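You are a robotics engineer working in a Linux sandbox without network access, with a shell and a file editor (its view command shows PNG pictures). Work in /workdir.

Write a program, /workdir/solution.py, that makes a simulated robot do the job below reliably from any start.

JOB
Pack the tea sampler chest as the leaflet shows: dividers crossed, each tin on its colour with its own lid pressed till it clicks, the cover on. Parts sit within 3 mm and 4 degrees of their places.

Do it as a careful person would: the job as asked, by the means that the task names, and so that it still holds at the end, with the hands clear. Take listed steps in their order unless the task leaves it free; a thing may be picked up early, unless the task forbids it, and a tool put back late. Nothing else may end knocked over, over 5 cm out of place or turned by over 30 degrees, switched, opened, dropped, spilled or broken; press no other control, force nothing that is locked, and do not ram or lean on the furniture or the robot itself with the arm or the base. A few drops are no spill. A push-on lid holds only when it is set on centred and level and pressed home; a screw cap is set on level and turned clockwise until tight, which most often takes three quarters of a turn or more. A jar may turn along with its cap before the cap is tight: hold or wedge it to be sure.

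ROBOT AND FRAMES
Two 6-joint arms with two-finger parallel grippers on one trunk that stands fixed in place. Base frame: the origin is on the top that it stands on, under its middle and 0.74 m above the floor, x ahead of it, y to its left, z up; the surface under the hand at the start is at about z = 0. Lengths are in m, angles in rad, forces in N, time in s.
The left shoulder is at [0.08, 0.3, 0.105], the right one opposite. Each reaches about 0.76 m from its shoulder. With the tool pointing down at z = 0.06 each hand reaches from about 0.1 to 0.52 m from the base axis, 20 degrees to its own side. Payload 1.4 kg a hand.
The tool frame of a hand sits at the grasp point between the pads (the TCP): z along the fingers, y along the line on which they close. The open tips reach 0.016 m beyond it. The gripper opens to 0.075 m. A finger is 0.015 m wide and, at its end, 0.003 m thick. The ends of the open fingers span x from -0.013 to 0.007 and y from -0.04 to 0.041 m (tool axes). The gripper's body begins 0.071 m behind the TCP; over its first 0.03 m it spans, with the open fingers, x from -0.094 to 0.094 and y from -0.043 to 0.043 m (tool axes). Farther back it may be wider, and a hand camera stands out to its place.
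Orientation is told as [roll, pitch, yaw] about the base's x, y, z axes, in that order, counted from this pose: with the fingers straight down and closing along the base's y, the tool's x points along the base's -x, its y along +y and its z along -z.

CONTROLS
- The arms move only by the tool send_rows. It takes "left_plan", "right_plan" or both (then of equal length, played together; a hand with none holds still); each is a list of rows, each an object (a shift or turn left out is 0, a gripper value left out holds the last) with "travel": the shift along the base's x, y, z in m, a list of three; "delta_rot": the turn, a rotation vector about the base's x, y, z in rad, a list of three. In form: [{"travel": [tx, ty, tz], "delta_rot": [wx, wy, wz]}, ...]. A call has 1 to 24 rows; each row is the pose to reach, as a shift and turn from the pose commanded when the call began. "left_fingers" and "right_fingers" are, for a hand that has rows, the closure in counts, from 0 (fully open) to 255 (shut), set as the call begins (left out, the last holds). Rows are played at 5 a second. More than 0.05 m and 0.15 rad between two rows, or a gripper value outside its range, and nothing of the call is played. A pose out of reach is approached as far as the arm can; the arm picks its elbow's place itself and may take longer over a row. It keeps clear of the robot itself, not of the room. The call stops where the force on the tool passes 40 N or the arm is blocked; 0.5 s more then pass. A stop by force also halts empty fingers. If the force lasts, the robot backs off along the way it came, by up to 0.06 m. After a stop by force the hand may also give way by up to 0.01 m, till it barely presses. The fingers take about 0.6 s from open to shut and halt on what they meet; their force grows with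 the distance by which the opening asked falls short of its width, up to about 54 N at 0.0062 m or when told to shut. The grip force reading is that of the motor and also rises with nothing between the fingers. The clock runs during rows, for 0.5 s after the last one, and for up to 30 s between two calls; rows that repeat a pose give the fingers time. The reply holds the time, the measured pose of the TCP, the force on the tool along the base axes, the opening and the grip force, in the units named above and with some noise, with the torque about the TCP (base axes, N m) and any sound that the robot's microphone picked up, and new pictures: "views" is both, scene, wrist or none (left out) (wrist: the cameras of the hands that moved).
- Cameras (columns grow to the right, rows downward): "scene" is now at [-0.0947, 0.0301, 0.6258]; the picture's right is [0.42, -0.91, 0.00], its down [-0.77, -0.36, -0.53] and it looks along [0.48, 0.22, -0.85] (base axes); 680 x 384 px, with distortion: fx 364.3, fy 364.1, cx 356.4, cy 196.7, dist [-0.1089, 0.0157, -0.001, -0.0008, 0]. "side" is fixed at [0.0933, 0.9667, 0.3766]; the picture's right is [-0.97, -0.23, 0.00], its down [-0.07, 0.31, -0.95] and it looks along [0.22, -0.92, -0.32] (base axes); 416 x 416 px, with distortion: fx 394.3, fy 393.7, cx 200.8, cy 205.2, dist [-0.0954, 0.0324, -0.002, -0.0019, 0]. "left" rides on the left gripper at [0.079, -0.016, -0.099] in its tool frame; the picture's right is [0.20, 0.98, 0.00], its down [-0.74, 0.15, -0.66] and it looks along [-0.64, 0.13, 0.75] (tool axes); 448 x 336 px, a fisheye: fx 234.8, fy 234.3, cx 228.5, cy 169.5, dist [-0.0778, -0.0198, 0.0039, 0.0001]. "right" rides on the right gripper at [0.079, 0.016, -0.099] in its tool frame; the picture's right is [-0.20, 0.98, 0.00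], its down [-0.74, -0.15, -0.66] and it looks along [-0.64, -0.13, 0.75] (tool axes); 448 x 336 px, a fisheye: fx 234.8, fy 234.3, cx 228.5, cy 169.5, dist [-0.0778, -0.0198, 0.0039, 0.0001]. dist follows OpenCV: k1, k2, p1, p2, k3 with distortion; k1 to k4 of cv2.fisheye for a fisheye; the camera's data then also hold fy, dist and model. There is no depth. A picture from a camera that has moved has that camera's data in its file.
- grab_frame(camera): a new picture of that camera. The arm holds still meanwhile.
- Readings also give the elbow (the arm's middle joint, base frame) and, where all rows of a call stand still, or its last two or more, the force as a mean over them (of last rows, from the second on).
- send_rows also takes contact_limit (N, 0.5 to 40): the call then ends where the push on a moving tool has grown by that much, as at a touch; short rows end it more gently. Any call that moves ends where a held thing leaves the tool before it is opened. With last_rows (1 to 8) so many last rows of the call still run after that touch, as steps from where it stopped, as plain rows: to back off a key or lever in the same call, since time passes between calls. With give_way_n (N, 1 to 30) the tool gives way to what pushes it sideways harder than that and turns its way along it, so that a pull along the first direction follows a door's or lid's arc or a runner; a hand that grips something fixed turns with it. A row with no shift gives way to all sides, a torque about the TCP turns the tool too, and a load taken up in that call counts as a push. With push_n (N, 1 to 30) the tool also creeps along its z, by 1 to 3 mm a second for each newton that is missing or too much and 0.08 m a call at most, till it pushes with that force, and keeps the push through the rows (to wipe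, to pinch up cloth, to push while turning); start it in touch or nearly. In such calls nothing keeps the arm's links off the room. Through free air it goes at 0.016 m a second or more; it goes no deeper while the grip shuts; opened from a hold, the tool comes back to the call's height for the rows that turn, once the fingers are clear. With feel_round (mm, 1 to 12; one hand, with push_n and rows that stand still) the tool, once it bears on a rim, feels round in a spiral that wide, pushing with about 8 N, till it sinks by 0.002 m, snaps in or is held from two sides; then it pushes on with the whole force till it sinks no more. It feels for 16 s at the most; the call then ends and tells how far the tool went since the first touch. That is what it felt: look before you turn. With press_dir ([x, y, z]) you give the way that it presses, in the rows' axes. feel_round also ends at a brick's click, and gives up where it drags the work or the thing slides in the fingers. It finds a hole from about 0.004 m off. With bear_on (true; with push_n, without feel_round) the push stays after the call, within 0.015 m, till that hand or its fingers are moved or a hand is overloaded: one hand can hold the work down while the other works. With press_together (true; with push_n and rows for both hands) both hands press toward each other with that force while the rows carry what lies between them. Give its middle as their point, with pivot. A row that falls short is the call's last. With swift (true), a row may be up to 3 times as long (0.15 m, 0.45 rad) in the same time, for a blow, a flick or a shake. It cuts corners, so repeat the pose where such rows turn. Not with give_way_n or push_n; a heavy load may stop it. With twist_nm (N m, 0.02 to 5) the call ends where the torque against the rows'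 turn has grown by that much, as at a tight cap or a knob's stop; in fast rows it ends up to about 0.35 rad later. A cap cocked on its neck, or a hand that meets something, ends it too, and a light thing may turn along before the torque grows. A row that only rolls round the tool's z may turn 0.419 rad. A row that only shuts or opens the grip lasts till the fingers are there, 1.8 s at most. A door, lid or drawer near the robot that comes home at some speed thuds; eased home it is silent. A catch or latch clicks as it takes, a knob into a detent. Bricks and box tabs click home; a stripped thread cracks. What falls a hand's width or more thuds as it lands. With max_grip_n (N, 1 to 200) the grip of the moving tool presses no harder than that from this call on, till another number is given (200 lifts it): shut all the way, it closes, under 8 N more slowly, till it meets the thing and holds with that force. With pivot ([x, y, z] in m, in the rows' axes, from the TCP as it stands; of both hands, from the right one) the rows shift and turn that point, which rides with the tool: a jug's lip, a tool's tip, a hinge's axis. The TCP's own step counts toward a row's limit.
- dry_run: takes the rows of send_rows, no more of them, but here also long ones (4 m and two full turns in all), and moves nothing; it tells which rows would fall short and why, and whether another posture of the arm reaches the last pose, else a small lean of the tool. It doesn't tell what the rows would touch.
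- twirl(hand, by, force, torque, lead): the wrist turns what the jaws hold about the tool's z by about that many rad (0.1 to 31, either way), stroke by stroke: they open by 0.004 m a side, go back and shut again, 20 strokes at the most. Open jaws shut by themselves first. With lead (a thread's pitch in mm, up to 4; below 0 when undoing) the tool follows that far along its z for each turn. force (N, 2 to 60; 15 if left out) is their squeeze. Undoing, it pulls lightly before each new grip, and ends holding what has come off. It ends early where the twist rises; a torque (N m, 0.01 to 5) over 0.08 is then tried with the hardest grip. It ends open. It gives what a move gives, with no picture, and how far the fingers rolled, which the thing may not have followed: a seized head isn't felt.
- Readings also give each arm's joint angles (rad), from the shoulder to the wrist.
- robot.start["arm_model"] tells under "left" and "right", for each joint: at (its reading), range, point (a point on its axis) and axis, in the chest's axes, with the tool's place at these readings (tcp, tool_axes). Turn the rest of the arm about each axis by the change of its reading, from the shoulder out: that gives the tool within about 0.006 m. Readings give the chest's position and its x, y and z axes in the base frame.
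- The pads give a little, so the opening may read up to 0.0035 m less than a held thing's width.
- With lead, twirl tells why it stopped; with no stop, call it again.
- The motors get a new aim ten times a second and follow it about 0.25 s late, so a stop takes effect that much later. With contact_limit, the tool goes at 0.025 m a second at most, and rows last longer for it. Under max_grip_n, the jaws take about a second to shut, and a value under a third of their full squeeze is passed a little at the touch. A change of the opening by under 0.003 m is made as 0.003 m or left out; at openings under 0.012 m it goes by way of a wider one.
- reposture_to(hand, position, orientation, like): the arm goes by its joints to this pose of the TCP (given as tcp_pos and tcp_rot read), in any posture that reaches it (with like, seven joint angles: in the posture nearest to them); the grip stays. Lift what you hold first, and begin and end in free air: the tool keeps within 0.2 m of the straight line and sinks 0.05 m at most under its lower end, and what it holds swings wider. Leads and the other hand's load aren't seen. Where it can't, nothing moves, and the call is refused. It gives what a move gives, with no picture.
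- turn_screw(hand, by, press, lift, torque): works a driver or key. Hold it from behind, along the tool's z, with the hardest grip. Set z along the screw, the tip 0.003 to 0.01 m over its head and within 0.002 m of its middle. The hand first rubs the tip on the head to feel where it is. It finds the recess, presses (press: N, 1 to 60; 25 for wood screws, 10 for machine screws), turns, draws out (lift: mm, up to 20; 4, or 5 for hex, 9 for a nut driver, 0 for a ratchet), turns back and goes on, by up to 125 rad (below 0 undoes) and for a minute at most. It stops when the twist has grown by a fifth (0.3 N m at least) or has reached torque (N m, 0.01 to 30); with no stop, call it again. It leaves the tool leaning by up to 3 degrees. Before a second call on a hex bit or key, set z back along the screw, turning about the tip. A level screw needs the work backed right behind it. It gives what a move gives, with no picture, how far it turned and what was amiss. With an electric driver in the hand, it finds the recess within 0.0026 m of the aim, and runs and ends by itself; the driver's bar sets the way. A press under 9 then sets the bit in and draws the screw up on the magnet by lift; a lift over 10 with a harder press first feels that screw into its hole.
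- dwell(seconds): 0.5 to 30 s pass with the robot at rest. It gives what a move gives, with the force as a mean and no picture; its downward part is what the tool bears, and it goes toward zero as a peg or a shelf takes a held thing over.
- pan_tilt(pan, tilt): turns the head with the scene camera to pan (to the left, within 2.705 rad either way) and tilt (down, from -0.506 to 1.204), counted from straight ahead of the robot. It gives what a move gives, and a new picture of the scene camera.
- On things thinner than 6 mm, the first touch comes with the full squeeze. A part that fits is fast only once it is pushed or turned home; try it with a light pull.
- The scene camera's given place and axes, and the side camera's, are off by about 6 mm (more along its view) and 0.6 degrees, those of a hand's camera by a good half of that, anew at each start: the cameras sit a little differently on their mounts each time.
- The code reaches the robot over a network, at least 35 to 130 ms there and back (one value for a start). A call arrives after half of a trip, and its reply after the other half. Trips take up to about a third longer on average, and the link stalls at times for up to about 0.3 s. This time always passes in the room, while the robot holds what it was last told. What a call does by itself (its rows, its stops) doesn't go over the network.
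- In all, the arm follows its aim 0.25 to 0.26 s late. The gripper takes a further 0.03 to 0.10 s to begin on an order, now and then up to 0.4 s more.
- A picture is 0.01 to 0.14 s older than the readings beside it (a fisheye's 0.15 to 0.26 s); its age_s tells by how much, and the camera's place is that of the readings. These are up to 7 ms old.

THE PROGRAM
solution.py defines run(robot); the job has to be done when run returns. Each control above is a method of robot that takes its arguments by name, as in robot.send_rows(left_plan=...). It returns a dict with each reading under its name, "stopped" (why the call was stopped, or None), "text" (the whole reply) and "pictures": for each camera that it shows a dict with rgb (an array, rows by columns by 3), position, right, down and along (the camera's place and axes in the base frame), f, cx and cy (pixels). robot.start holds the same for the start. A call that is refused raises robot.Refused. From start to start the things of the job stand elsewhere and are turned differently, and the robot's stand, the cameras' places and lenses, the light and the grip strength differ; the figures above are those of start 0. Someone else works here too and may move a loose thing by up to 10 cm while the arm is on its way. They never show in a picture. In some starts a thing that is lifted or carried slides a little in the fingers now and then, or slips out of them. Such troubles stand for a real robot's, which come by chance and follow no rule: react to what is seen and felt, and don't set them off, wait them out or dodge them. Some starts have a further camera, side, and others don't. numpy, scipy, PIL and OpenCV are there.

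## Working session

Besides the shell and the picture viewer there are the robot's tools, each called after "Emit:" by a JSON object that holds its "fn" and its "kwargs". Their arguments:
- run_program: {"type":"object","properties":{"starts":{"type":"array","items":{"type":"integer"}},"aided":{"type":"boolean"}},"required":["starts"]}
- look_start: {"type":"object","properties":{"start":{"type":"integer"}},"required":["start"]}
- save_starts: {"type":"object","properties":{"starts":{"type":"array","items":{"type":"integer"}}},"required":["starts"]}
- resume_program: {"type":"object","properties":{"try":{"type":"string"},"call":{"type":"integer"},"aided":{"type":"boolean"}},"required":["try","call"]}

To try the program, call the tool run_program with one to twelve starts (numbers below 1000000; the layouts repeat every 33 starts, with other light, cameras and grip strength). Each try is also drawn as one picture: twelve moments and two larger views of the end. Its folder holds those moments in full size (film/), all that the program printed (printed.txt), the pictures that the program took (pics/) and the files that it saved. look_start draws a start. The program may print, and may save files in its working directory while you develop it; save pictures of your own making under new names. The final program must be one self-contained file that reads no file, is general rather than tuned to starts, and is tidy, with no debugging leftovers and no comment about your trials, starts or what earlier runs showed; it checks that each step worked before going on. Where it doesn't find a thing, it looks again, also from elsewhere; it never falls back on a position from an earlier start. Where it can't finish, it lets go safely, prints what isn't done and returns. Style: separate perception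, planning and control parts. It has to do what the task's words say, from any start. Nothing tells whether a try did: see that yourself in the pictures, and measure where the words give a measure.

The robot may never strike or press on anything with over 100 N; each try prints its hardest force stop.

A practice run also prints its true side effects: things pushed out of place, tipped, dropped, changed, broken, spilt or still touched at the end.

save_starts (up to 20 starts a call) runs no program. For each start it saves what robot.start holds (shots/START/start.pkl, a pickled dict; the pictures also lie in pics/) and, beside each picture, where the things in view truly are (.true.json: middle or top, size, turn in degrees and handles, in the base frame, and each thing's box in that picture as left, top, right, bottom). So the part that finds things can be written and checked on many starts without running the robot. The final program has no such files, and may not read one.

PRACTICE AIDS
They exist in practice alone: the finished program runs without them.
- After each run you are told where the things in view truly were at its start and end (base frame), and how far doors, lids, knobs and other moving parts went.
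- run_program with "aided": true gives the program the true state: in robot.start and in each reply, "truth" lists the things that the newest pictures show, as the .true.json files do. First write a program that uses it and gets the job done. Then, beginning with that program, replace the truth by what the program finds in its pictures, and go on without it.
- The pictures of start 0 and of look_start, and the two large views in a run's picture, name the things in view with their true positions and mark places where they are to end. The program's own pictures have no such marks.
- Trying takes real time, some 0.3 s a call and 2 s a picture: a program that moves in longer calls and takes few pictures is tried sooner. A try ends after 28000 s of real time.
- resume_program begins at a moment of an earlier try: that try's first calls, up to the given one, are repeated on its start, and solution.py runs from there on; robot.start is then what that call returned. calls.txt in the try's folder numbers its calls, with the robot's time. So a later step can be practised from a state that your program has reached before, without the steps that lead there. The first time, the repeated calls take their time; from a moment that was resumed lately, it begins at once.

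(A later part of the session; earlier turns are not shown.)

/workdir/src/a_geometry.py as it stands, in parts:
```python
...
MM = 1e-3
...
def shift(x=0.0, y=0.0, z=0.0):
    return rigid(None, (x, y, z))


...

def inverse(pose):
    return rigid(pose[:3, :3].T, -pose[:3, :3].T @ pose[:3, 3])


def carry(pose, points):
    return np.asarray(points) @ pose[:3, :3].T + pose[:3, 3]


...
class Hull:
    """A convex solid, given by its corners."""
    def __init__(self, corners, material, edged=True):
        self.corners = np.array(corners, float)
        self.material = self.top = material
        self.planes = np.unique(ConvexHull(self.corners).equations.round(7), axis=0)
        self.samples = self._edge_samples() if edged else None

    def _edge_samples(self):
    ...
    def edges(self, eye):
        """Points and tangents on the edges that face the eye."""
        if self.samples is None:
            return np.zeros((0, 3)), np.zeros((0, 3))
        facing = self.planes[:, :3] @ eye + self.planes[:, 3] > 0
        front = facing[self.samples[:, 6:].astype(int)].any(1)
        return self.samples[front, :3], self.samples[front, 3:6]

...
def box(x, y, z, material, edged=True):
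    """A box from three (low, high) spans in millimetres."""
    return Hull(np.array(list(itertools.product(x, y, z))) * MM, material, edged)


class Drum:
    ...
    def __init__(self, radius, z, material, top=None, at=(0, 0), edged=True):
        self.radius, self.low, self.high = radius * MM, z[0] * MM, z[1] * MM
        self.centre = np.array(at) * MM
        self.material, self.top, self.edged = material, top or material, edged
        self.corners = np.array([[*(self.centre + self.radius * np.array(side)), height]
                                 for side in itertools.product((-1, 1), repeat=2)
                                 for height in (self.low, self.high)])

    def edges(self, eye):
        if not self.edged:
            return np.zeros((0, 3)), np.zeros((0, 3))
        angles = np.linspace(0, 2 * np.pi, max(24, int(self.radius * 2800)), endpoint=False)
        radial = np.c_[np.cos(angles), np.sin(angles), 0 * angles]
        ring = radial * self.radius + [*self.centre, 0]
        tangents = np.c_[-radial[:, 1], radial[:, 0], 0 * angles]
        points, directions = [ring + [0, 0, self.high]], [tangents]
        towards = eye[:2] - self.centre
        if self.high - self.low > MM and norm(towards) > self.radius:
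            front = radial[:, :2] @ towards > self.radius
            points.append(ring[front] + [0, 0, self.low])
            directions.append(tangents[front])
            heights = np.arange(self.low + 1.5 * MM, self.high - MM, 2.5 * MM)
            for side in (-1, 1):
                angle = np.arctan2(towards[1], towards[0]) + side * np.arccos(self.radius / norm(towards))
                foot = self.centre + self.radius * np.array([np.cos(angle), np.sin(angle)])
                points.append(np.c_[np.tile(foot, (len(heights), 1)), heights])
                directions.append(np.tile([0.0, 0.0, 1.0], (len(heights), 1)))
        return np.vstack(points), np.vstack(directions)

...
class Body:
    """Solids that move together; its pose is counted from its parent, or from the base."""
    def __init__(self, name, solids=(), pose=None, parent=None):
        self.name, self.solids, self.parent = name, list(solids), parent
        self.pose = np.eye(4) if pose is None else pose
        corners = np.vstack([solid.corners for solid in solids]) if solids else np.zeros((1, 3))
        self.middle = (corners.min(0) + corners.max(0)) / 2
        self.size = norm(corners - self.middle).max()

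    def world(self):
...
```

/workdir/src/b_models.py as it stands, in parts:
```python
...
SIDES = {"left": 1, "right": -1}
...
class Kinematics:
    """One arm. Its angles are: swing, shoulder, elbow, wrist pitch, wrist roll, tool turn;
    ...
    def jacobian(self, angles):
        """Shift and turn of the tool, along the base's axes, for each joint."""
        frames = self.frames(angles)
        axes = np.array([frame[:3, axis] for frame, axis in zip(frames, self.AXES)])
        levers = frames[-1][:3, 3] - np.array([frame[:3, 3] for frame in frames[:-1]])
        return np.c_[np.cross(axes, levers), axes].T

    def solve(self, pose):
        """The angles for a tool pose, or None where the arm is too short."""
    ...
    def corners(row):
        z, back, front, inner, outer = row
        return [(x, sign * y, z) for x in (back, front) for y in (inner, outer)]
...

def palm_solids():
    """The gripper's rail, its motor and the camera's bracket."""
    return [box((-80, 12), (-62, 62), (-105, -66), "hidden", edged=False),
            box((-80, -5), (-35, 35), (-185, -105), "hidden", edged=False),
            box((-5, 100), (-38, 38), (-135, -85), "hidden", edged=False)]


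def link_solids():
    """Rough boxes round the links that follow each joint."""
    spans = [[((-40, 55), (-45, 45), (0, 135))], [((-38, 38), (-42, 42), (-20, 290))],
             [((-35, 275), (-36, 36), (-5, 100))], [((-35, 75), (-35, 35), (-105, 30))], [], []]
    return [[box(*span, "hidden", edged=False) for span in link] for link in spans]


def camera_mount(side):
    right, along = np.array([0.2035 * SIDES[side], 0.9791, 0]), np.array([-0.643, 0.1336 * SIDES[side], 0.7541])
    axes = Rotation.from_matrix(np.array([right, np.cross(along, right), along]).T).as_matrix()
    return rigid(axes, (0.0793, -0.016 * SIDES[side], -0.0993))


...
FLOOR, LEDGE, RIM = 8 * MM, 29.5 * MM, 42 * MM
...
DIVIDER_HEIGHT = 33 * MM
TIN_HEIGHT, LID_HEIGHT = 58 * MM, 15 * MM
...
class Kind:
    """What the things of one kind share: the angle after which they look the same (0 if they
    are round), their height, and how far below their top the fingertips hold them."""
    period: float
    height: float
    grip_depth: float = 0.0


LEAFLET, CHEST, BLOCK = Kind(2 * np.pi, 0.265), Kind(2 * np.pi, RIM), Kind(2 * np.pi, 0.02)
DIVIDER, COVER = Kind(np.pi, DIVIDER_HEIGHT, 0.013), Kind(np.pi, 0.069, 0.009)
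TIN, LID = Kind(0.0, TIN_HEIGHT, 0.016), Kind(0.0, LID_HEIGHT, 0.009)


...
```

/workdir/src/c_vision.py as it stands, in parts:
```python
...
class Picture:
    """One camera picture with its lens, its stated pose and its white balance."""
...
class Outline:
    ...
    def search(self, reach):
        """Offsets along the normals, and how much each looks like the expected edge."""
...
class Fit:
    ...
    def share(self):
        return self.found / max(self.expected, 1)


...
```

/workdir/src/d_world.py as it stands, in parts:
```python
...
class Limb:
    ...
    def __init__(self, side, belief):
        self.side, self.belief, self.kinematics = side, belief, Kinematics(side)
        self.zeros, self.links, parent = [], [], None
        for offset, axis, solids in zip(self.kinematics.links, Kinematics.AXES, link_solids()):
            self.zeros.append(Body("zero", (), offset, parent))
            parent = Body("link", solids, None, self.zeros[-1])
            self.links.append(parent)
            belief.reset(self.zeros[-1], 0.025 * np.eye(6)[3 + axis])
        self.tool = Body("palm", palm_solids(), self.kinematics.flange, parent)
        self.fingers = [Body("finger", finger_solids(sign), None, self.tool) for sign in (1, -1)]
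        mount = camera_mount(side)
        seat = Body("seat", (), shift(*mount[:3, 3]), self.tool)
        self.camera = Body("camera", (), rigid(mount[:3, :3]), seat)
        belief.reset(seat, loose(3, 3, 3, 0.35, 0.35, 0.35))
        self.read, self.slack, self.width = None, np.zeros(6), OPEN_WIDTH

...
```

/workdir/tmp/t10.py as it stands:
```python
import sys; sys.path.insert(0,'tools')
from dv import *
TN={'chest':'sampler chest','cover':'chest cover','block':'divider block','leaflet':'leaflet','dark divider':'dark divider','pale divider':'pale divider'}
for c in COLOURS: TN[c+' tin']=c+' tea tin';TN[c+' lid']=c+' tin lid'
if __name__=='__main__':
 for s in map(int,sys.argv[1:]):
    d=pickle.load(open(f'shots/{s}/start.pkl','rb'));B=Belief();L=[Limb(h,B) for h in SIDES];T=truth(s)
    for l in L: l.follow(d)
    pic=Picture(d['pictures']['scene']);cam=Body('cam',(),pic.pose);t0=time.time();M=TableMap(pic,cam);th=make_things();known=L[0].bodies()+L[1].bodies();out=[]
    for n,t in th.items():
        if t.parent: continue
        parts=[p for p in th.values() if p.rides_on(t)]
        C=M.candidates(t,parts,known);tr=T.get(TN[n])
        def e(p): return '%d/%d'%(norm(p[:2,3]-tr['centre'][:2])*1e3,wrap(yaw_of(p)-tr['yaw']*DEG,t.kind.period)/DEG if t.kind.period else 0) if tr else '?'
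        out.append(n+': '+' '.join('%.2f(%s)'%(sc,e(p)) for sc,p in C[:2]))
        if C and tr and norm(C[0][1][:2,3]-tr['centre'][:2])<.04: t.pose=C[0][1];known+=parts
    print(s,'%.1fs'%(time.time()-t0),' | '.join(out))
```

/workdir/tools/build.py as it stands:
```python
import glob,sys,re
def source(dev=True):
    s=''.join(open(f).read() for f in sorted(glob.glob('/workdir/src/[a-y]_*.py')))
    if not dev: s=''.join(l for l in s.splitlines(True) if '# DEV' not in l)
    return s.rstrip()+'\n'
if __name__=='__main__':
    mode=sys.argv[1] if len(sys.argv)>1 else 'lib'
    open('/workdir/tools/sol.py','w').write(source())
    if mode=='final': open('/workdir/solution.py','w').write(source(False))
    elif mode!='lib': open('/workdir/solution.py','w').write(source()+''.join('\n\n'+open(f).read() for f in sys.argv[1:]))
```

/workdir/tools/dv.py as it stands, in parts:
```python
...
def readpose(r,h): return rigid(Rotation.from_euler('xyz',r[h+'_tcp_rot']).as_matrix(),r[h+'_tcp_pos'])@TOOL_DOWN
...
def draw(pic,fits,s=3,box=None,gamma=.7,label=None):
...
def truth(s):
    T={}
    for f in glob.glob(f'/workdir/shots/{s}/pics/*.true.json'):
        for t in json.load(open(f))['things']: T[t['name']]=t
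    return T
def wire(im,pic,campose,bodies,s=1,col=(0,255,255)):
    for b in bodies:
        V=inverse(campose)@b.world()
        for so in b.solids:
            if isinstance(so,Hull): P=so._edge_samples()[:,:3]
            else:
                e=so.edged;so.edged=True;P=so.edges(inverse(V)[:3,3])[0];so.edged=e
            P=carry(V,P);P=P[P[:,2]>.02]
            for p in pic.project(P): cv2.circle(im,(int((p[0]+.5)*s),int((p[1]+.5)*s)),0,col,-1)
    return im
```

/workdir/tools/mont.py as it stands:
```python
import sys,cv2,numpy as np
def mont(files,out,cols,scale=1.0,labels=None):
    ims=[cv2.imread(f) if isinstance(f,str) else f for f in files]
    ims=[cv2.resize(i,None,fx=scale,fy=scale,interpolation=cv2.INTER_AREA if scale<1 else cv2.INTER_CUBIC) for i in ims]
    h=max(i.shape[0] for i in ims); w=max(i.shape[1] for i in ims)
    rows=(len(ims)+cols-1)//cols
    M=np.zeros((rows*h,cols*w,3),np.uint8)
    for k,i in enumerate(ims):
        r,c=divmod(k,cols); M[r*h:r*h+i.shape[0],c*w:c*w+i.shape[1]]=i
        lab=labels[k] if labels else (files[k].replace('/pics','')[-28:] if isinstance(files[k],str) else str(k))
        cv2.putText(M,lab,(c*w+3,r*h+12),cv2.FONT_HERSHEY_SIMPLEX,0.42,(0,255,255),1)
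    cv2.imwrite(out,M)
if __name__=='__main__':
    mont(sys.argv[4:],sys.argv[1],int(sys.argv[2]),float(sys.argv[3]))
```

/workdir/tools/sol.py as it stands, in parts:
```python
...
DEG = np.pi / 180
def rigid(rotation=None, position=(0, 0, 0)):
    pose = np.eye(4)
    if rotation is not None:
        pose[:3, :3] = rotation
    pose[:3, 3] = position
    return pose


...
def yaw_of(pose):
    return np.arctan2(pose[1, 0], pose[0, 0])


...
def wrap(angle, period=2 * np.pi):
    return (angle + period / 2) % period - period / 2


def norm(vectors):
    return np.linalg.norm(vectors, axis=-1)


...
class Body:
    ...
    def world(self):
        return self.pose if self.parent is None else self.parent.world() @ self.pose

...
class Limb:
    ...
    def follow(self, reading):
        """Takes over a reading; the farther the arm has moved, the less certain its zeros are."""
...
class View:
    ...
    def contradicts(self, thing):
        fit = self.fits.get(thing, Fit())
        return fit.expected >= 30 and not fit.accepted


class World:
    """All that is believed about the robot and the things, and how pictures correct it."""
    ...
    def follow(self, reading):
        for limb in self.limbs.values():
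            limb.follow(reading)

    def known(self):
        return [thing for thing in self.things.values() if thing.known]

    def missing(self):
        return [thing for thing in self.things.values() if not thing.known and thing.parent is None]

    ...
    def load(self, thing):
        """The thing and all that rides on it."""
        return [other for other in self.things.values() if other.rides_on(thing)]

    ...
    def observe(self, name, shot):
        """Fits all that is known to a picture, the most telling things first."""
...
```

View /workdir/start0/pics/000_scene.png

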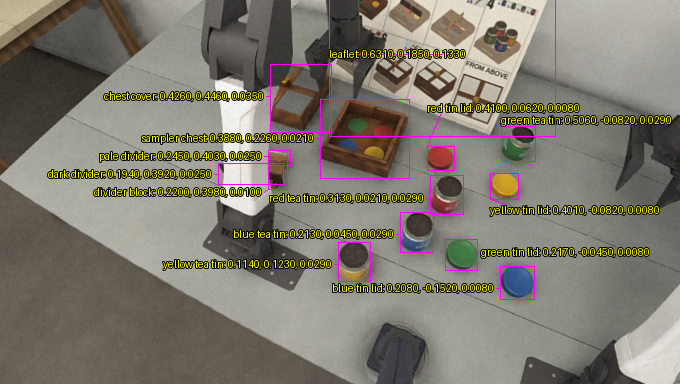

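```bash
cd /workdir; cat > tmp/t11.py <<'E'
import sys; sys.path[:0]=['tools','tmp']
from dv import *
from t10 import TN
def report(W,T):
    out=[]
    for n,t in W.things.items():
        tr=T.get(TN[n])
        if not t.known: out.append(n+':MISSING');continue
        if not tr: out.append(n+':?');continue
        p=t.world();e=norm(p[:2,3]-tr['centre'][:2])*1e3;a=wrap(yaw_of(p)-tr['yaw']*DEG,t.kind.period)/DEG if t.kind.period else 0
        if e>14 or abs(a)>4: out.append('%s:%d/%d'%(n,e,a))
    return ' '.join(out)
if __name__=='__main__':
 for s in map(int,sys.argv[1:]):
    log=pickle.load(open(f'runs/011_start{s}/log.pkl','rb'));T=truth(s);W=World(log[0]);ims=[]
    for r in log:
        t0=time.time();W.follow(r);v=W.observe('scene',r['pictures']['scene']);W.search(v,W.missing())
        print(s,'%.1fs'%(time.time()-t0),report(W,T),'| contra',[(t.name,round(v.fits[t].share,2)) for t in W.known() if v.contradicts(t)])
        ims.append(draw(v.picture,list(v.fits.values()),1.5))
    mont(ims,f'tmp/s{s}.png',1)
E
python3 tmp/t11.py 0 3 4 7 8 22 24 25 26 31
```

```text
0 3.0s cover:MISSING block:MISSING dark divider:MISSING pale divider:MISSING | contra []
0 1.5s  | contra []
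0 0.3s  | contra []
3 3.0s blue tin:MISSING yellow lid:MISSING blue lid:MISSING | contra []
3 0.3s blue tin:MISSING yellow lid:MISSING blue lid:MISSING | contra []
3 0.4s blue tin:MISSING yellow lid:MISSING | contra []
4 3.2s leaflet:MISSING blue tin:MISSING | contra []
4 0.9s blue tin:MISSING | contra []
4 0.4s  | contra []
7 3.3s cover:MISSING block:MISSING dark divider:MISSING pale divider:MISSING | contra []
7 1.5s  | contra []
7 0.3s  | contra []
8 3.2s chest:14/0 cover:15/0 block:16/0 leaflet:17/0 dark divider:16/0 pale divider:16/0 red tin:MISSING green tin:16/0 blue lid:14/0 | contra []
8 0.4s  | contra []
8 0.3s  | contra []
22 3.0s cover:MISSING block:MISSING dark divider:MISSING pale divider:MISSING blue tin:MISSING | contra []
22 1.3s  | contra []
22 0.2s  | contra []
24 3.0s chest:18/0 cover:MISSING block:MISSING leaflet:MISSING dark divider:MISSING pale divider:MISSING red tin:17/0 yellow tin:15/0 green tin:15/0 blue tin:18/0 red lid:18/0 yellow lid:18/0 green lid:14/0 blue lid:16/0 | contra []
24 1.9s chest:17/1 cover:20/1 block:MISSING leaflet:18/0 dark divider:MISSING pale divider:MISSING red tin:15/0 yellow tin:14/0 blue tin:15/0 red lid:17/0 yellow lid:14/0 | contra []
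24 0.6s block:MISSING dark divider:MISSING pale divider:MISSING | contra []
25 3.2s green tin:MISSING yellow lid:MISSING | contra []
25 0.4s yellow lid:MISSING | contra []
25 0.3s yellow lid:MISSING | contra []
26 3.3s red tin:MISSING | contra []
26 0.3s red tin:MISSING | contra []
26 0.4s  | contra []
31 3.4s block:MISSING leaflet:MISSING dark divider:MISSING pale divider:MISSING red tin:MISSING | contra []
31 1.6s red tin:MISSING | contra []
31 0.4s red tin:MISSING | contra [('block', 0.55)]
```

```bash
cd /workdir; python3 - <<'E'
import cv2,numpy as np
ims=[cv2.imread(f'tmp/s{s}.png') for s in (3,24,25,31)]
h=ims[0].shape[0]//3
M=np.vstack([np.hstack([i[h:2*h],i[2*h:]]) for i in ims])
cv2.imwrite('tmp/m.png',cv2.resize(M,None,fx=.8,fy=.8,interpolation=cv2.INTER_AREA))
E
```

```text
(no output)
```

View /workdir/tmp/m.png

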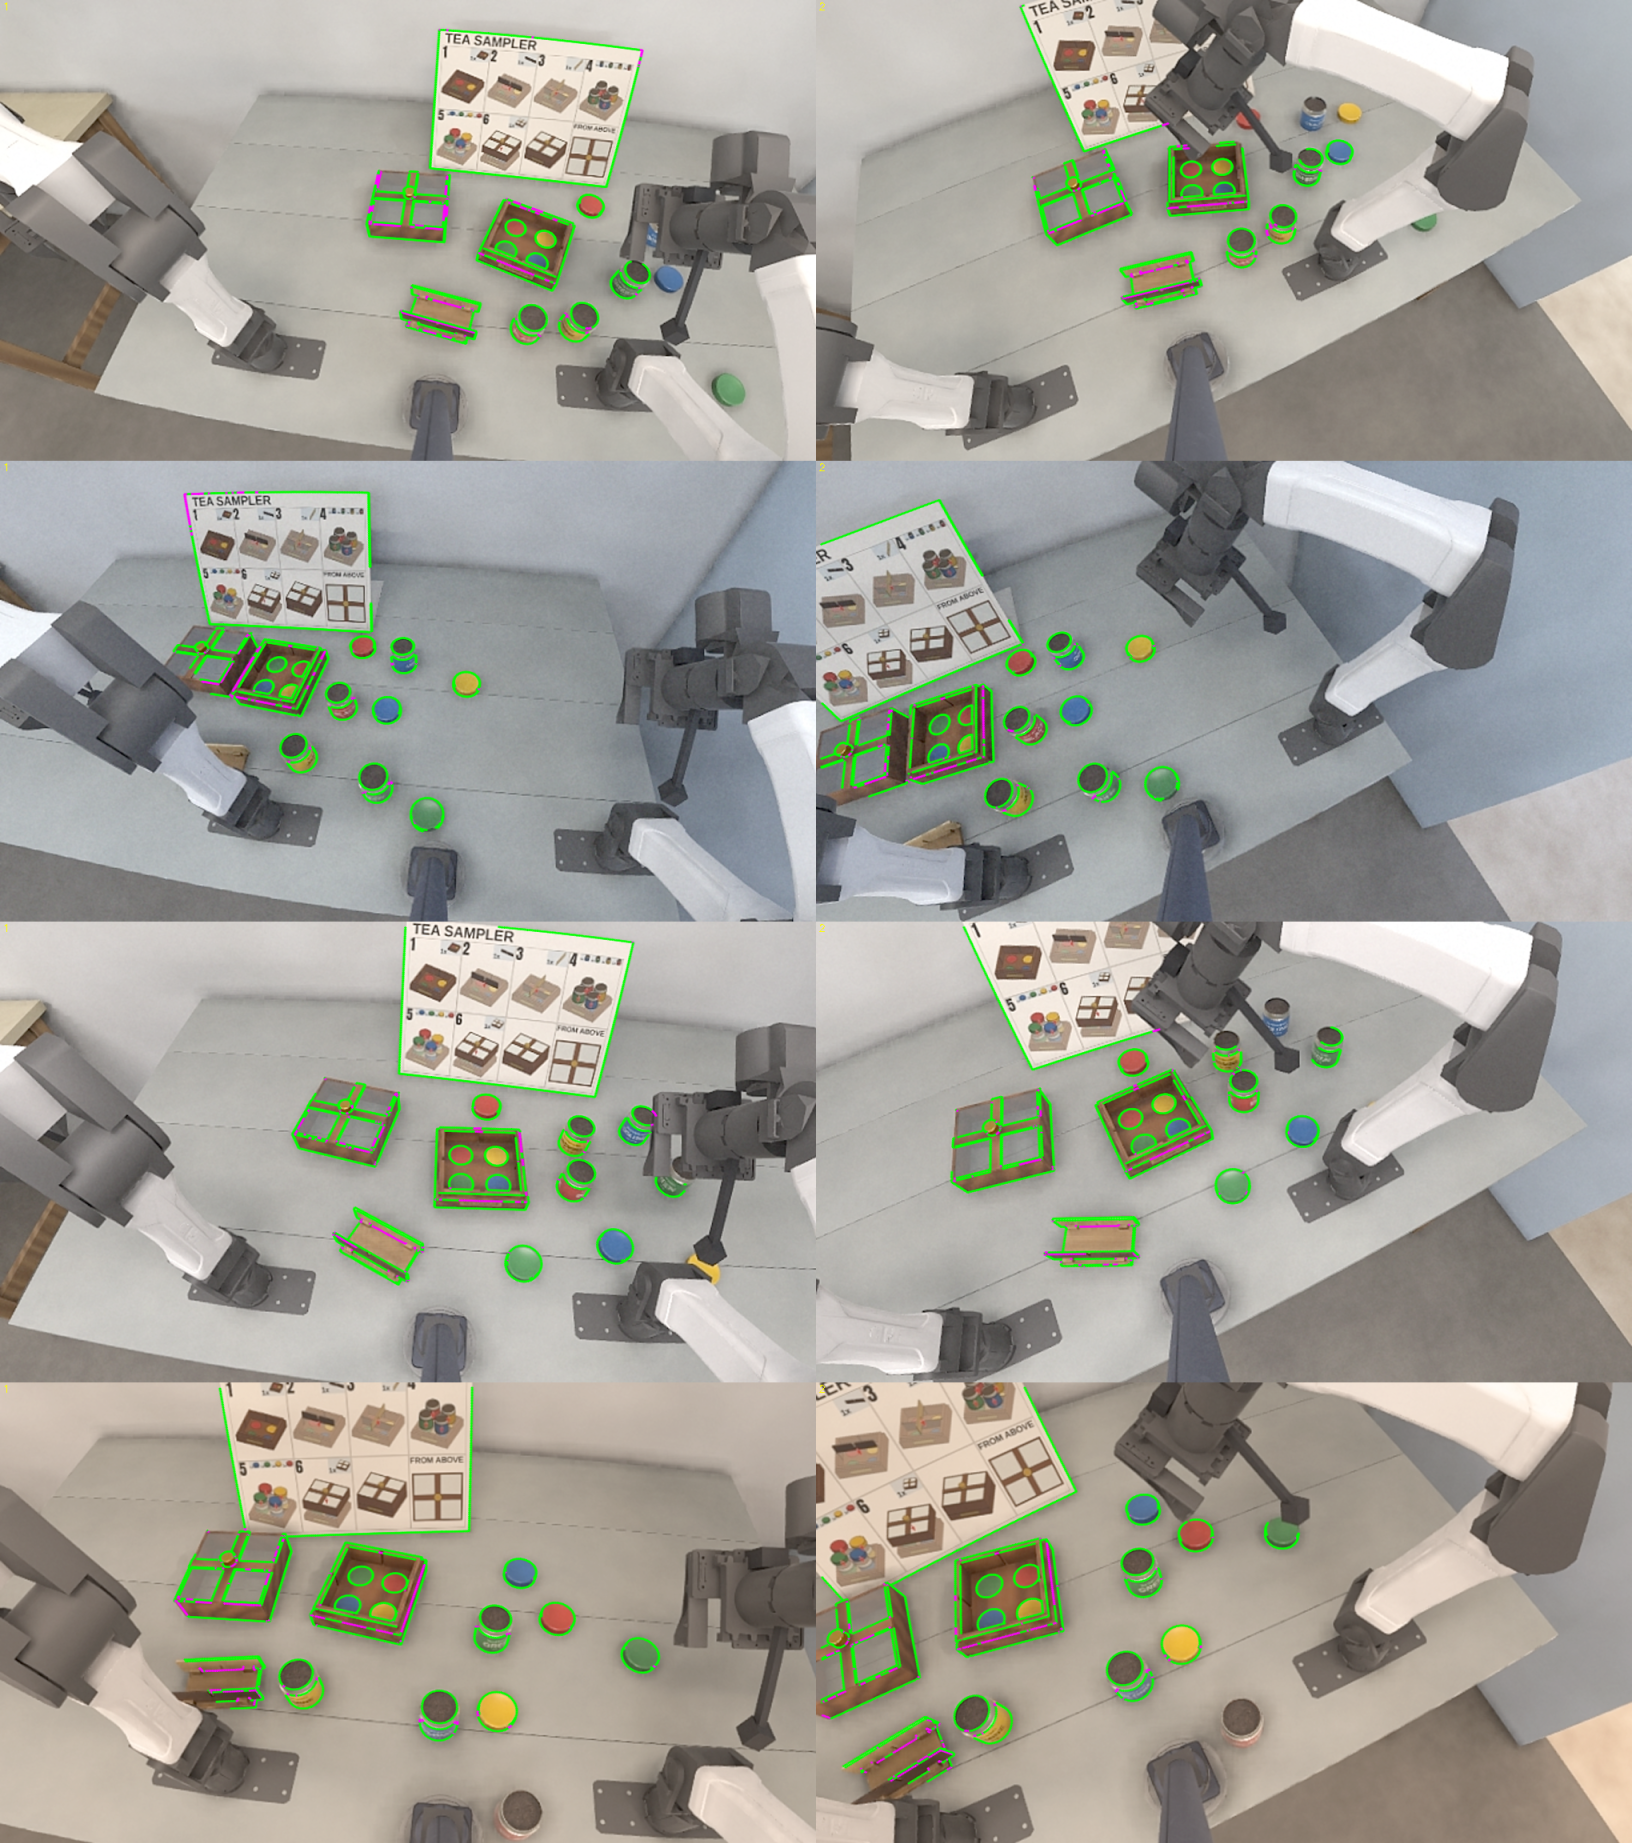

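```bash
cd /workdir; cat > tmp/t12.py <<'E'
import sys; sys.path[:0]=['tools','tmp']
from dv import *
ims=[]
for s,k,c in ((3,1,'scene'),(3,2,'scene'),(3,0,'side'),(25,0,'scene')):
    log=pickle.load(open(f'runs/011_start{s}/log.pkl','rb'));W=World(log[0]);r=log[k];W.follow(r)
    pic=Picture(r['pictures'][c]);S=2 if c=='side' else 1.5;im=cv2.resize(pic.rgb[:,:,::-1].astype('uint8'),None,fx=S,fy=S,interpolation=cv2.INTER_CUBIC)
    im=(255*(im/255.)**.7).astype('uint8')
    for l in W.limbs.values():
        wire(im,pic,pic.pose,l.links[:4],S,(255,255,0));wire(im,pic,pic.pose,[l.tool],S,(0,0,255));wire(im,pic,pic.pose,l.fingers,S)
    ims.append(im[:576])
mont(ims,'tmp/m.png',2)
E
python3 tmp/t12.py
```

```text
(no output)
```

View /workdir/tmp/m.png

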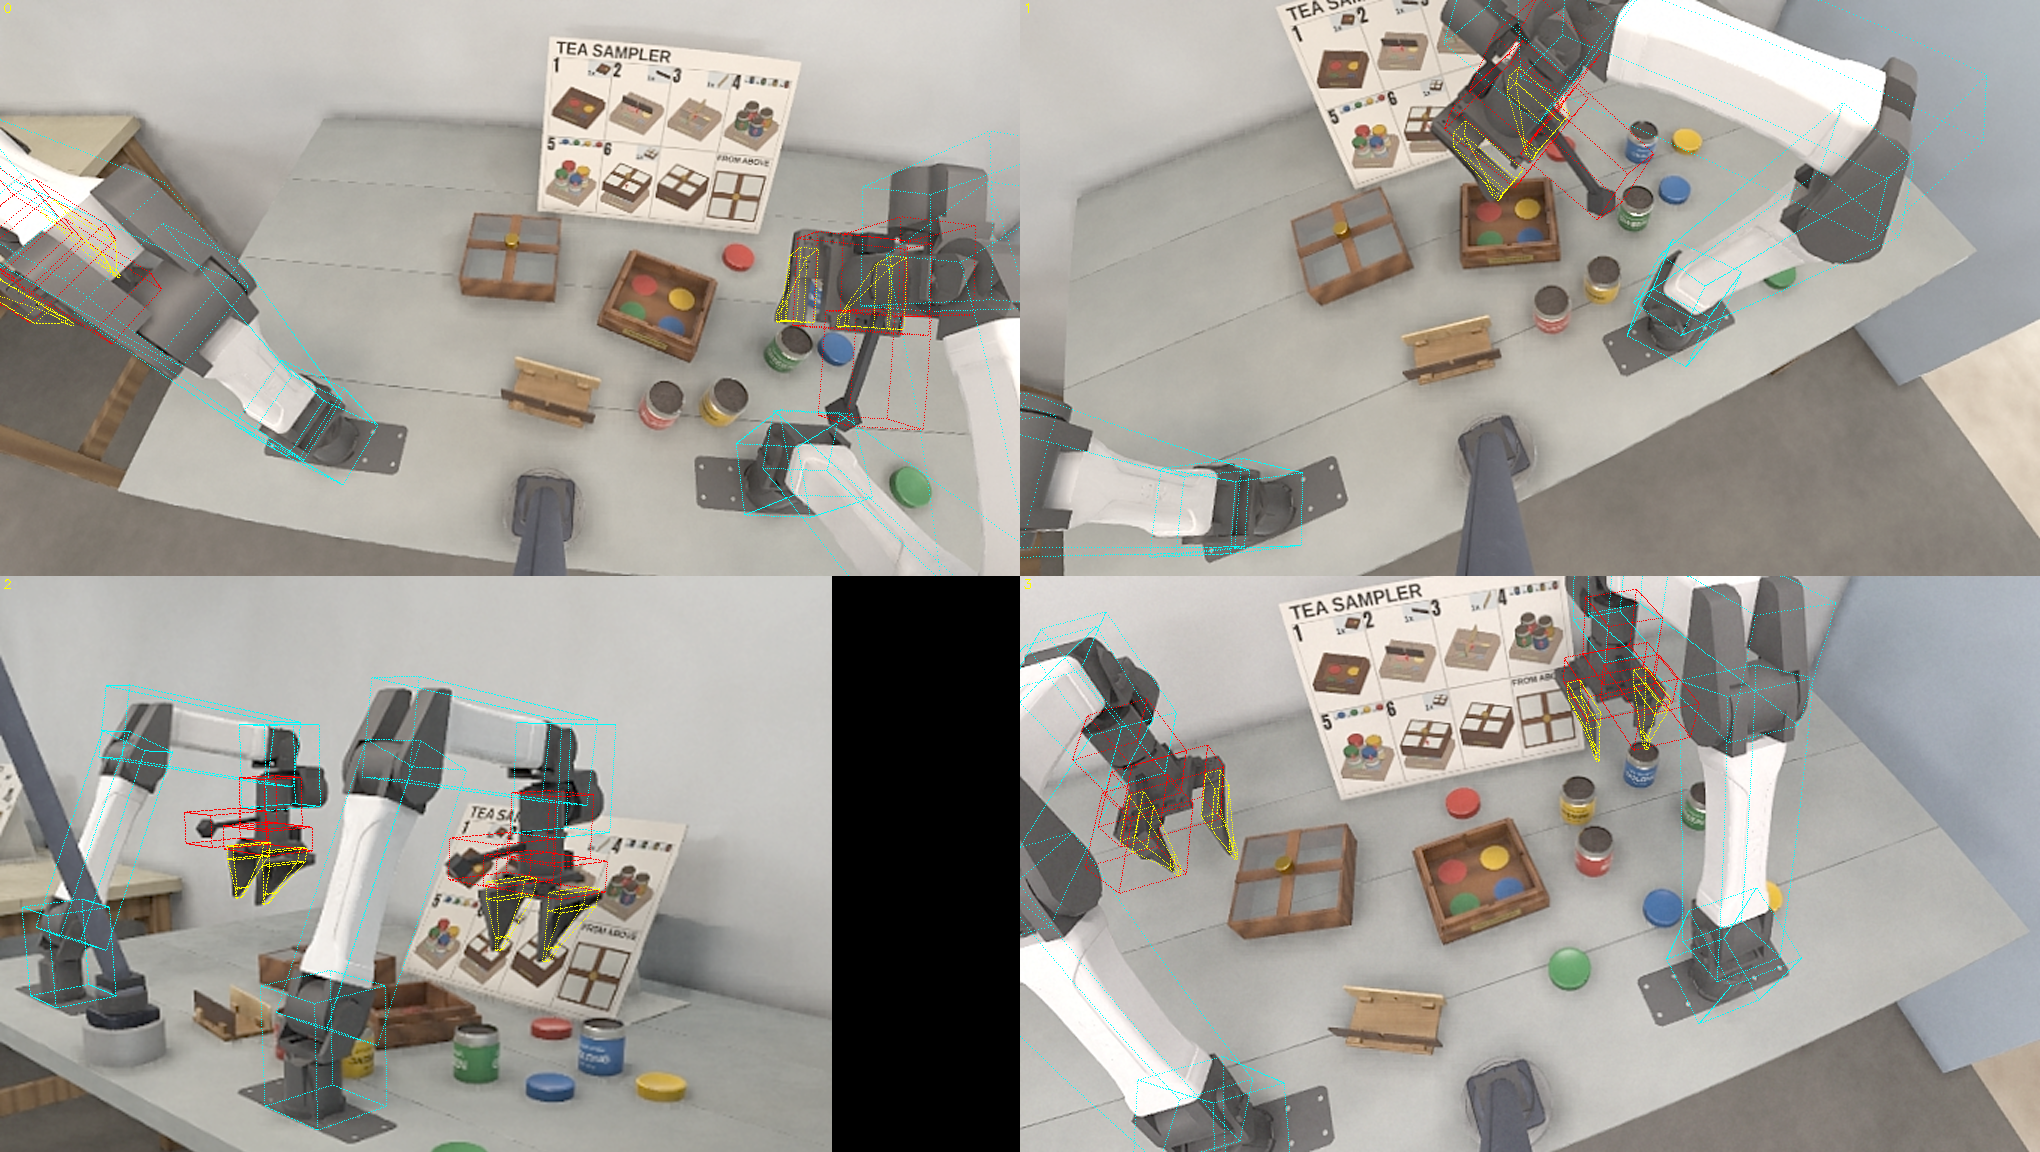

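```bash
cd /workdir; ls runs; ls tmp | head -80; python3 - <<'E'
import pickle
for f in ['runs/005_start16/log.pkl','runs/006_start16/log.pkl','runs/007_start16/log.pkl','runs/008_start16/log.pkl']:
    try:
        l=pickle.load(open(f,'rb'));print(f,type(l),len(l),type(l[1]), [type(x) for x in l[1]] if isinstance(l[1],(tuple,list)) else list(l[1])[:30])
    except Exception as e: print(f,e)
E
cat tools/exlib.py | head -70
```

```text
002_start1
004_start16
005_start16
006_start16
007_start30
008_start16
009_start16
010_start16
011_start0
011_start22
011_start24
011_start25
011_start26
011_start3
011_start31
011_start4
011_start7
011_start8
c1.py
e1.py
e2.py
e3.py
e4.py
f1.py
g1.pkl
g1.py
g2.py
g3.py
k.py
kin.pkl
m.png
m2.png
p5.pkl
s0.png
s22.png
s24.png
s25.png
s26.png
s3.png
s31.png
s4.png
s7.png
s8.png
src_v1
t1.py
t10.py
t11.py
t12.py
t2.py
t3.py
t4.py
t5.py
t5b.py
t6.py
t7.py
t8.py
t9.py
runs/005_start16/log.pkl <class 'list'> 44 <class 'tuple'> [<class 'str'>, <class 'dict'>, <class 'dict'>]
runs/006_start16/log.pkl <class 'list'> 168 <class 'tuple'> [<class 'str'>, <class 'dict'>, <class 'dict'>]
runs/007_start16/log.pkl [Errno 2] No such file or directory: 'runs/007_start16/log.pkl'
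runs/008_start16/log.pkl <class 'list'> 110 <class 'tuple'> [<class 'list'>, <class 'numpy.ndarray'>, <class 'numpy.ndarray'>, <class 'float'>, <class 'list'>]
import numpy as np, cv2, pickle
from scipy.spatial.transform import Rotation as Rot
np.set_printoptions(precision=4,suppress=True,linewidth=170)
R0=np.diag([-1.,1.,-1.])
def rpy2R(r): return Rot.from_euler('xyz',r).as_matrix()@R0
def R2rpy(R): return Rot.from_matrix(R@R0.T).as_euler('xyz')
def Rx(a): c,s=np.cos(a),np.sin(a); return np.array([[1,0,0],[0,c,-s],[0,s,c]])
def Ry(a): c,s=np.cos(a),np.sin(a); return np.array([[c,0,s],[0,1,0],[-s,0,c]])
def Rz(a): c,s=np.cos(a),np.sin(a); return np.array([[c,-s,0],[s,c,0],[0,0,1]])
SG={'left':1,'right':-1}
LF=np.hypot(.245,.06); AF=np.arctan2(.06,.245)
def fk(h,q):
    az,a,b,c,ro,ps=q
    A=Rz(az); el=np.array([.02,0,.105])+Ry(a)@[0,0,.264]
    w=el+Ry(a+b)@[.245,0,.06]; Rw=Ry(a+b+c); w5=w+Rw@[0,0,-.074]
    R=A@Rw@Rx(ro)@Rz(ps)@R0
    return np.array([.06,.3*SG[h],0])+A@w5+R@[.044,0,.1663],R
def ik(h,p,R):
    w5=p-R@[.044,0,.1663]-[.06,.3*SG[h],0]
    az=np.arctan2(w5[1],w5[0]); A=Rz(az)
    th,ro,ps=Rot.from_matrix(A.T@R@R0).as_euler('YXZ')
    w=A.T@w5+Ry(th)@[0,0,.074]-[.02,0,.105]
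    d=np.hypot(w[0],w[2])
    if d>.264+LF-1e-4: return None
    a=np.pi/2-np.arctan2(w[2],w[0])-np.arccos((d*d+.264**2-LF**2)/(2*d*.264))
    f=w-Ry(a)@[0,0,.264]; ab=AF-np.arctan2(f[2],f[0])
    return np.array([az,a,ab-a,th-ab,ro,ps])
def margin(h,q):
    if q is None: return -1
    lo=np.array([-2.5,-1.536,0.035-np.pi/2,-1.536-np.pi/2,-1.536,-2.059]);hi=np.array([2.5,2.059,3.054-np.pi/2,1.536-np.pi/2,1.536,2.059])
    return min((q-lo).min(),(hi-q).min())
def qread(h,r):
    j=r[h+'_joint angles'];s=SG[h]
    return np.array([-s*j[0],j[1],j[3]-np.pi/2,j[4]-np.pi/2,s*(j[5]-np.pi/2),s*j[6]])
def tiltR(h,p,tilt,yaw=0):
    az=np.arctan2(p[1]-.3*SG[h],p[0]-.06)
    return Rz(az)@Ry(-np.radians(tilt))@Rz(np.radians(yaw))@R0
class X:
    def __init__(s,robot):
        s.r=robot; s.last=robot.start; s.log=[('start',robot.start,None)]
        s.cmd={h:(np.array(s.last[h+'_tcp_pos']),rpy2R(s.last[h+'_tcp_rot'])) for h in('left','right')}
    def pose(s,h): return np.array(s.last[h+'_tcp_pos']),rpy2R(s.last[h+'_tcp_rot'])
    def note(s,r,tag=''):
        if 'left_tcp_pos' in r: s.last=r
        s.log.append((tag,r,dict(s.cmd))); return r
    def rep(s,h,r):
        q,Q=s.pose(h);p,R=s.cmd[h]
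        qc=ik(h,p,R);qm=ik(h,q,Q)
        ex=[l for l in r['text'].split('\n') if not l.startswith(('left_','right_','chest ','head pan','t:','truth')) and 'joints allow' not in l]
        print(h[0],'t%.1f'%r['t'],p.round(4),'err',((q-p)*1000).round(1),'dq',((qm-qc)*1000).round(0),'F',r[h+'_ft_force'],'w',r[h+'_width'],r[h+'_grasp_force'],r['stopped'] or '',ex or '')
    def move(s,h,p,tilt=None,yaw=0,R=None,step=0.04,hold=0,joint=False,**kw):
        p0,Ra=s.cmd[h]; p=np.array(p,float)
        if R is None: R=Ra if tilt is None else tiltR(h,p,tilt,yaw)
        if margin(h,ik(h,p,R))<0.01: print('UNREACHABLE',p,ik(h,p,R)); return None
        rv=Rot.from_matrix(R@Ra.T).as_rotvec()
        n=max(1,int(np.ceil(max(np.linalg.norm(p-p0)/step,np.linalg.norm(rv)/0.13))))
        P=[(p0+(p-p0)*k/n,Rot.from_rotvec(rv*k/n).as_matrix()@Ra) for k in range(1,n+1)]
        if min(margin(h,ik(h,*a)) for a in P)<0.005:
            qa,qb=ik(h,p0,Ra),ik(h,p,R); n=int(n*1.4)+1
            P=[fk(h,qa+(qb-qa)*k/n) for k in range(1,n+1)]
        P+=[P[-1]]*hold
        while P:
            C,P=P[:24],P[24:]; p0,Ra=s.cmd[h]
            rows=[{'travel':list(map(float,a-p0)),'delta_rot':list(map(float,Rot.from_matrix(b@Ra.T).as_rotvec()))} for a,b in C]
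            r=s.r.send_rows(**{h+'_plan':rows},**kw); s.cmd[h]=C[-1]; s.note(r,'move')
        s.rep(h,r)
        return r
    def grab(s,c): return s.note(s.r.grab_frame(camera=c),'grab')
    def save(s): pickle.dump(s.log,open('log.pkl','wb'))
```

```bash
cd /workdir; cat > tmp/k2.py <<'E'
import sys; sys.path[:0]=['tools','tmp']
from dv import *
l=pickle.load(open('runs/006_start16/log.pkl','rb'))
print(l[5][1]['text'])
rows=[]
for tag,r,c in l[1:]:
    if 'left_tcp_pos' not in r: continue
    for h in SIDES:
        K=Kinematics(h);q=K.solve(readpose(r,h));qc=K.solve(rigid(c[h][1],c[h][0]))
        if q is None or qc is None: continue
        tau=K.jacobian(q).T@np.r_[r[h+'_ft_force'],r[h+'_torque']]
        rows.append(np.r_[qc-q,tau])
R=np.array(rows);R=R[np.abs(R[:,:6]).max(1)<.03];print(len(R))
for j in range(6):
    A=np.c_[R[:,j],np.ones(len(R))];s=np.linalg.lstsq(A,R[:,6+j],rcond=None)[0]
    print(j,s,np.std(A@s-R[:,6+j]).round(3),np.std(R[:,6+j]).round(3),np.percentile(R[:,j]*1e3,[5,25,50,75,95]))
E
python3 tmp/k2.py
```

```text
taken
198
0 [-12.96  -0.  ] 0.178 0.184 [-7.27 -1.44  0.26  1.46  5.49]
1 [10.73  0.02] 0.187 0.205 [-16.21  -0.55   3.75   5.12  14.17]
2 [-27.14   0.07] 0.301 0.375 [-18.76  -5.18   0.01   4.06  11.18]
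3 [20.87  0.07] 0.249 0.269 [-7.46 -1.93 -0.85  0.01 11.21]
4 [ 0.78 -0.  ] 0.096 0.096 [-4.    0.85  2.58  5.7   7.72]
5 [-0.9 -0. ] 0.038 0.038 [-9.13 -1.04  3.87  4.81  7.17]
```

```bash
cd /workdir; python3 - <<'E'
import re
def sub(f,a,b):
    s=open(f).read(); assert s.count(a)==1,(f,a,s.count(a)); open(f,'w').write(s.replace(a,b))
f='src/a_geometry.py'
sub(f,'''        self.material = self.top = material
        self.planes = np.unique(ConvexHull(self.corners).equations.round(7), axis=0)
        self.samples = self._edge_samples() if edged else None
''','''        self.material, self.top, self.edged = material, material, edged
        self.planes = np.unique(ConvexHull(self.corners).equations.round(7), axis=0)
        self.samples = self._edge_samples()
        self.wire = self.samples[:, :3]
''')
sub(f,"        if self.samples is None:\n","        if not self.edged:\n")
sub(f,'''        self.corners = np.array([[*(self.centre + self.radius * np.array(side)), height]
                                 for side in itertools.product((-1, 1), repeat=2)
                                 for height in (self.low, self.high)])
''','''        angles = np.linspace(0, 2 * np.pi, max(24, int(self.radius * 2800)), endpoint=False)
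        self.radial = np.c_[np.cos(angles), np.sin(angles), 0 * angles]
        self.wire = np.vstack([self.radial * self.radius + [*self.centre, height] for height in (self.low, self.high)])
''')
sub(f,'''        angles = np.linspace(0, 2 * np.pi, max(24, int(self.radius * 2800)), endpoint=False)
        radial = np.c_[np.cos(angles), np.sin(angles), 0 * angles]
        ring = radial * self.radius + [*self.centre, 0]
        tangents = np.c_[-radial[:, 1], radial[:, 0], 0 * angles]
''','''        ring = self.radial * self.radius + [*self.centre, 0]
        tangents = np.cross([0, 0, 1], self.radial)
''')
sub(f,"front = radial[:, :2] @ towards","front = self.radial[:, :2] @ towards")
sub(f,'''        corners = np.vstack([solid.corners for solid in solids]) if solids else np.zeros((1, 3))
        self.middle = (corners.min(0) + corners.max(0)) / 2
        self.size = norm(corners - self.middle).max()
''','''        wire = np.vstack([solid.wire for solid in solids]) if solids else np.zeros((1, 3))
        self.middle = (wire.min(0) + wire.max(0)) / 2
        self.size = norm(wire - self.middle).max() + MM
        self.points = wire[::1 + int(self.size / 0.04)]
''')
sub(f,'''def inverse(pose):''','''def raised(pose, height):
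    return shift(z=height) @ pose


def inverse(pose):''')
f='src/b_models.py'
sub(f,'''def palm_solids():
    """The gripper's rail, its motor and the camera's bracket."""
    return [box((-80, 12), (-62, 62), (-105, -66), "hidden", edged=False),
            box((-80, -5), (-35, 35), (-185, -105), "hidden", edged=False),
            box((-5, 100), (-38, 38), (-135, -85), "hidden", edged=False)]
''','''def palm_solids(mount):
    """The gripper's rail, its motor, and the camera on its stalk."""
    def block(x, y, z):
        return np.array(list(itertools.product(x, y, z))) * MM
    camera = carry(mount, block((-14, 14), (-14, 14), (-28, -1)))
    stalk = np.vstack([block((-10,), (-10, 10), (-135, -112)), carry(mount, block((-9, 9), (-9, 9), (-22, -6)))])
    return [box((-80, 12), (-62, 62), (-105, -66), "hidden", edged=False),
            box((-80, -5), (-35, 35), (-185, -105), "hidden", edged=False),
            Hull(camera, "hidden", edged=False), Hull(stalk, "hidden", edged=False)]
''')
sub(f,'''    spans = [[((-40, 55), (-45, 45), (0, 135))], [((-38, 38), (-42, 42), (-20, 290))],
             [((-35, 275), (-36, 36), (-5, 100))], [((-35, 75), (-35, 35), (-105, 30))], [], []]
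''','''    spans = [[((-38, 52), (-40, 40), (0, 135))],
             [((-30, 30), (-34, 34), (-20, 220)), ((-36, 36), (-44, 44), (220, 300))],
             [((-30, 70), (-42, 42), (-5, 90)), ((70, 275), (-32, 32), (30, 90))],
             [((-35, 75), (-35, 35), (-105, 30))], [], []]
''')
sub(f,'''    """What the things of one kind share: the angle after which they look the same (0 if they
    are round), their height, and how far below their top the fingertips hold them."""
    period: float
    height: float
    grip_depth: float = 0.0
''','''    """What the things of one kind share."""
    period: float               # the turn after which they look the same; 0 if they are round
    height: float
    grip_depth: float = 0.0     # how far below the top the pads hold them
    grip_width: float = 0.0
    entry: float = 0.0          # how far above its seat a thing begins to need exact aim
    play: float = 0.0           # how exact that aim has to be
''')
sub(f,'''DIVIDER, COVER = Kind(np.pi, DIVIDER_HEIGHT, 0.013), Kind(np.pi, 0.069, 0.009)
TIN, LID = Kind(0.0, TIN_HEIGHT, 0.016), Kind(0.0, LID_HEIGHT, 0.009)
''','''DIVIDER = Kind(np.pi, DIVIDER_HEIGHT, 13 * MM, 3 * MM, RIM - FLOOR, 0.5 * MM)
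TIN = Kind(0.0, TIN_HEIGHT, 16 * MM, 53 * MM, RIM - FLOOR, 0.9 * MM)
LID = Kind(0.0, LID_HEIGHT, 8.5 * MM, 54.3 * MM, 13 * MM, 0.5 * MM)
COVER = Kind(np.pi, 69 * MM, 9 * MM, 23.6 * MM, RIM - LEDGE, 0.6 * MM)
''')
f='src/d_world.py'
sub(f,'''        self.tool = Body("palm", palm_solids(), self.kinematics.flange, parent)
''','''        mount = camera_mount(side)
        self.tool = Body("palm", palm_solids(mount), self.kinematics.flange, parent)
''')
sub(f,'''        mount = camera_mount(side)
        seat = Body''','''        seat = Body''')
sub('tools/dv.py',"so._edge_samples()[:,:3]","so.wire")
E
python3 tmp/t12.py; python3 tmp/t11.py 3 24 25 26 31; cat runs/011_start0/printed.txt | tail -40; python3 - <<'E'
import pickle
l=pickle.load(open('/workdir/runs/006_start16/log.pkl','rb'))
for t,r,c in l[1:9]:
    if t=='move': print(r['text']);print(list(r));break
E
```

```text
3 3.3s yellow lid:MISSING blue lid:MISSING | contra []
3 0.4s yellow lid:MISSING | contra []
3 0.4s  | contra []
24 3.4s chest:18/0 cover:MISSING block:MISSING leaflet:MISSING dark divider:MISSING pale divider:MISSING red tin:17/0 yellow tin:16/0 green tin:15/0 blue tin:18/0 red lid:19/0 yellow lid:19/0 green lid:14/0 blue lid:17/0 | contra []
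24 2.3s chest:18/1 cover:20/1 block:MISSING leaflet:19/0 dark divider:MISSING pale divider:MISSING red tin:15/0 yellow tin:14/0 blue tin:15/0 red lid:17/0 yellow lid:14/0 | contra []
24 1.0s block:MISSING dark divider:MISSING pale divider:MISSING | contra []
25 3.6s yellow lid:MISSING | contra []
25 0.3s yellow lid:MISSING | contra []
25 0.3s yellow lid:MISSING | contra []
26 3.4s red tin:MISSING | contra []
26 0.4s  | contra []
26 0.3s  | contra []
31 3.5s leaflet:MISSING red tin:MISSING blue tin:MISSING | contra []
31 1.0s red tin:MISSING | contra []
31 0.3s red tin:MISSING | contra []
t: 2.4
left_tcp_pos: [0.3966, 0.2955, 0.1285]
left_tcp_rot: [-0.005, 0.009, 0.002]
left_ft_force: [-0.1, 0.1, 0.2]
left_torque: [0.02, -0.01, -0.01]
left_width: 0.075
left_grasp_force: 0.3
left_joint angles: [0.009, 0.436, 0.0, 1.281, 1.433, 1.566, 0.01]
left_elbow: [0.1909, 0.299, 0.344]
right_tcp_pos: [0.1991, -0.5474, 0.1594]
right_tcp_rot: [-0.005, -0.169, -1.059]
right_ft_force: [-0.1, 1.5, -1.2]
right_torque: [-0.01, -0.02, -0.02]
right_width: 0.075
right_grasp_force: 0.1
right_joint angles: [-1.056, 0.065, 0.0, 1.606, 1.302, 1.578, 0.003]
right_elbow: [0.078, -0.3321, 0.3681]
right joints allow a turn about the tool's z of: [2.094, -2.094]
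chest position: [0.0001, -0.0, 0.1049]
chest axes: [[1.0, 0.0, 0.0], [0.0, 1.0, 0.0], [0.0, 0.0, 1.0]]
head pan, tilt: [-0.056, 1.0]
['stopped', 'text', 't', 'left_tcp_pos', 'left_tcp_rot', 'left_ft_force', 'left_torque', 'left_width', 'left_grasp_force', 'left_joint angles', 'left_elbow', 'right_tcp_pos', 'right_tcp_rot', 'right_ft_force', 'right_torque', 'right_width', 'right_grasp_force', 'right_joint angles', 'right_elbow', "right joints allow a turn about the tool's z of", 'chest position', 'chest axes', 'head pan, tilt', 'pictures']
```

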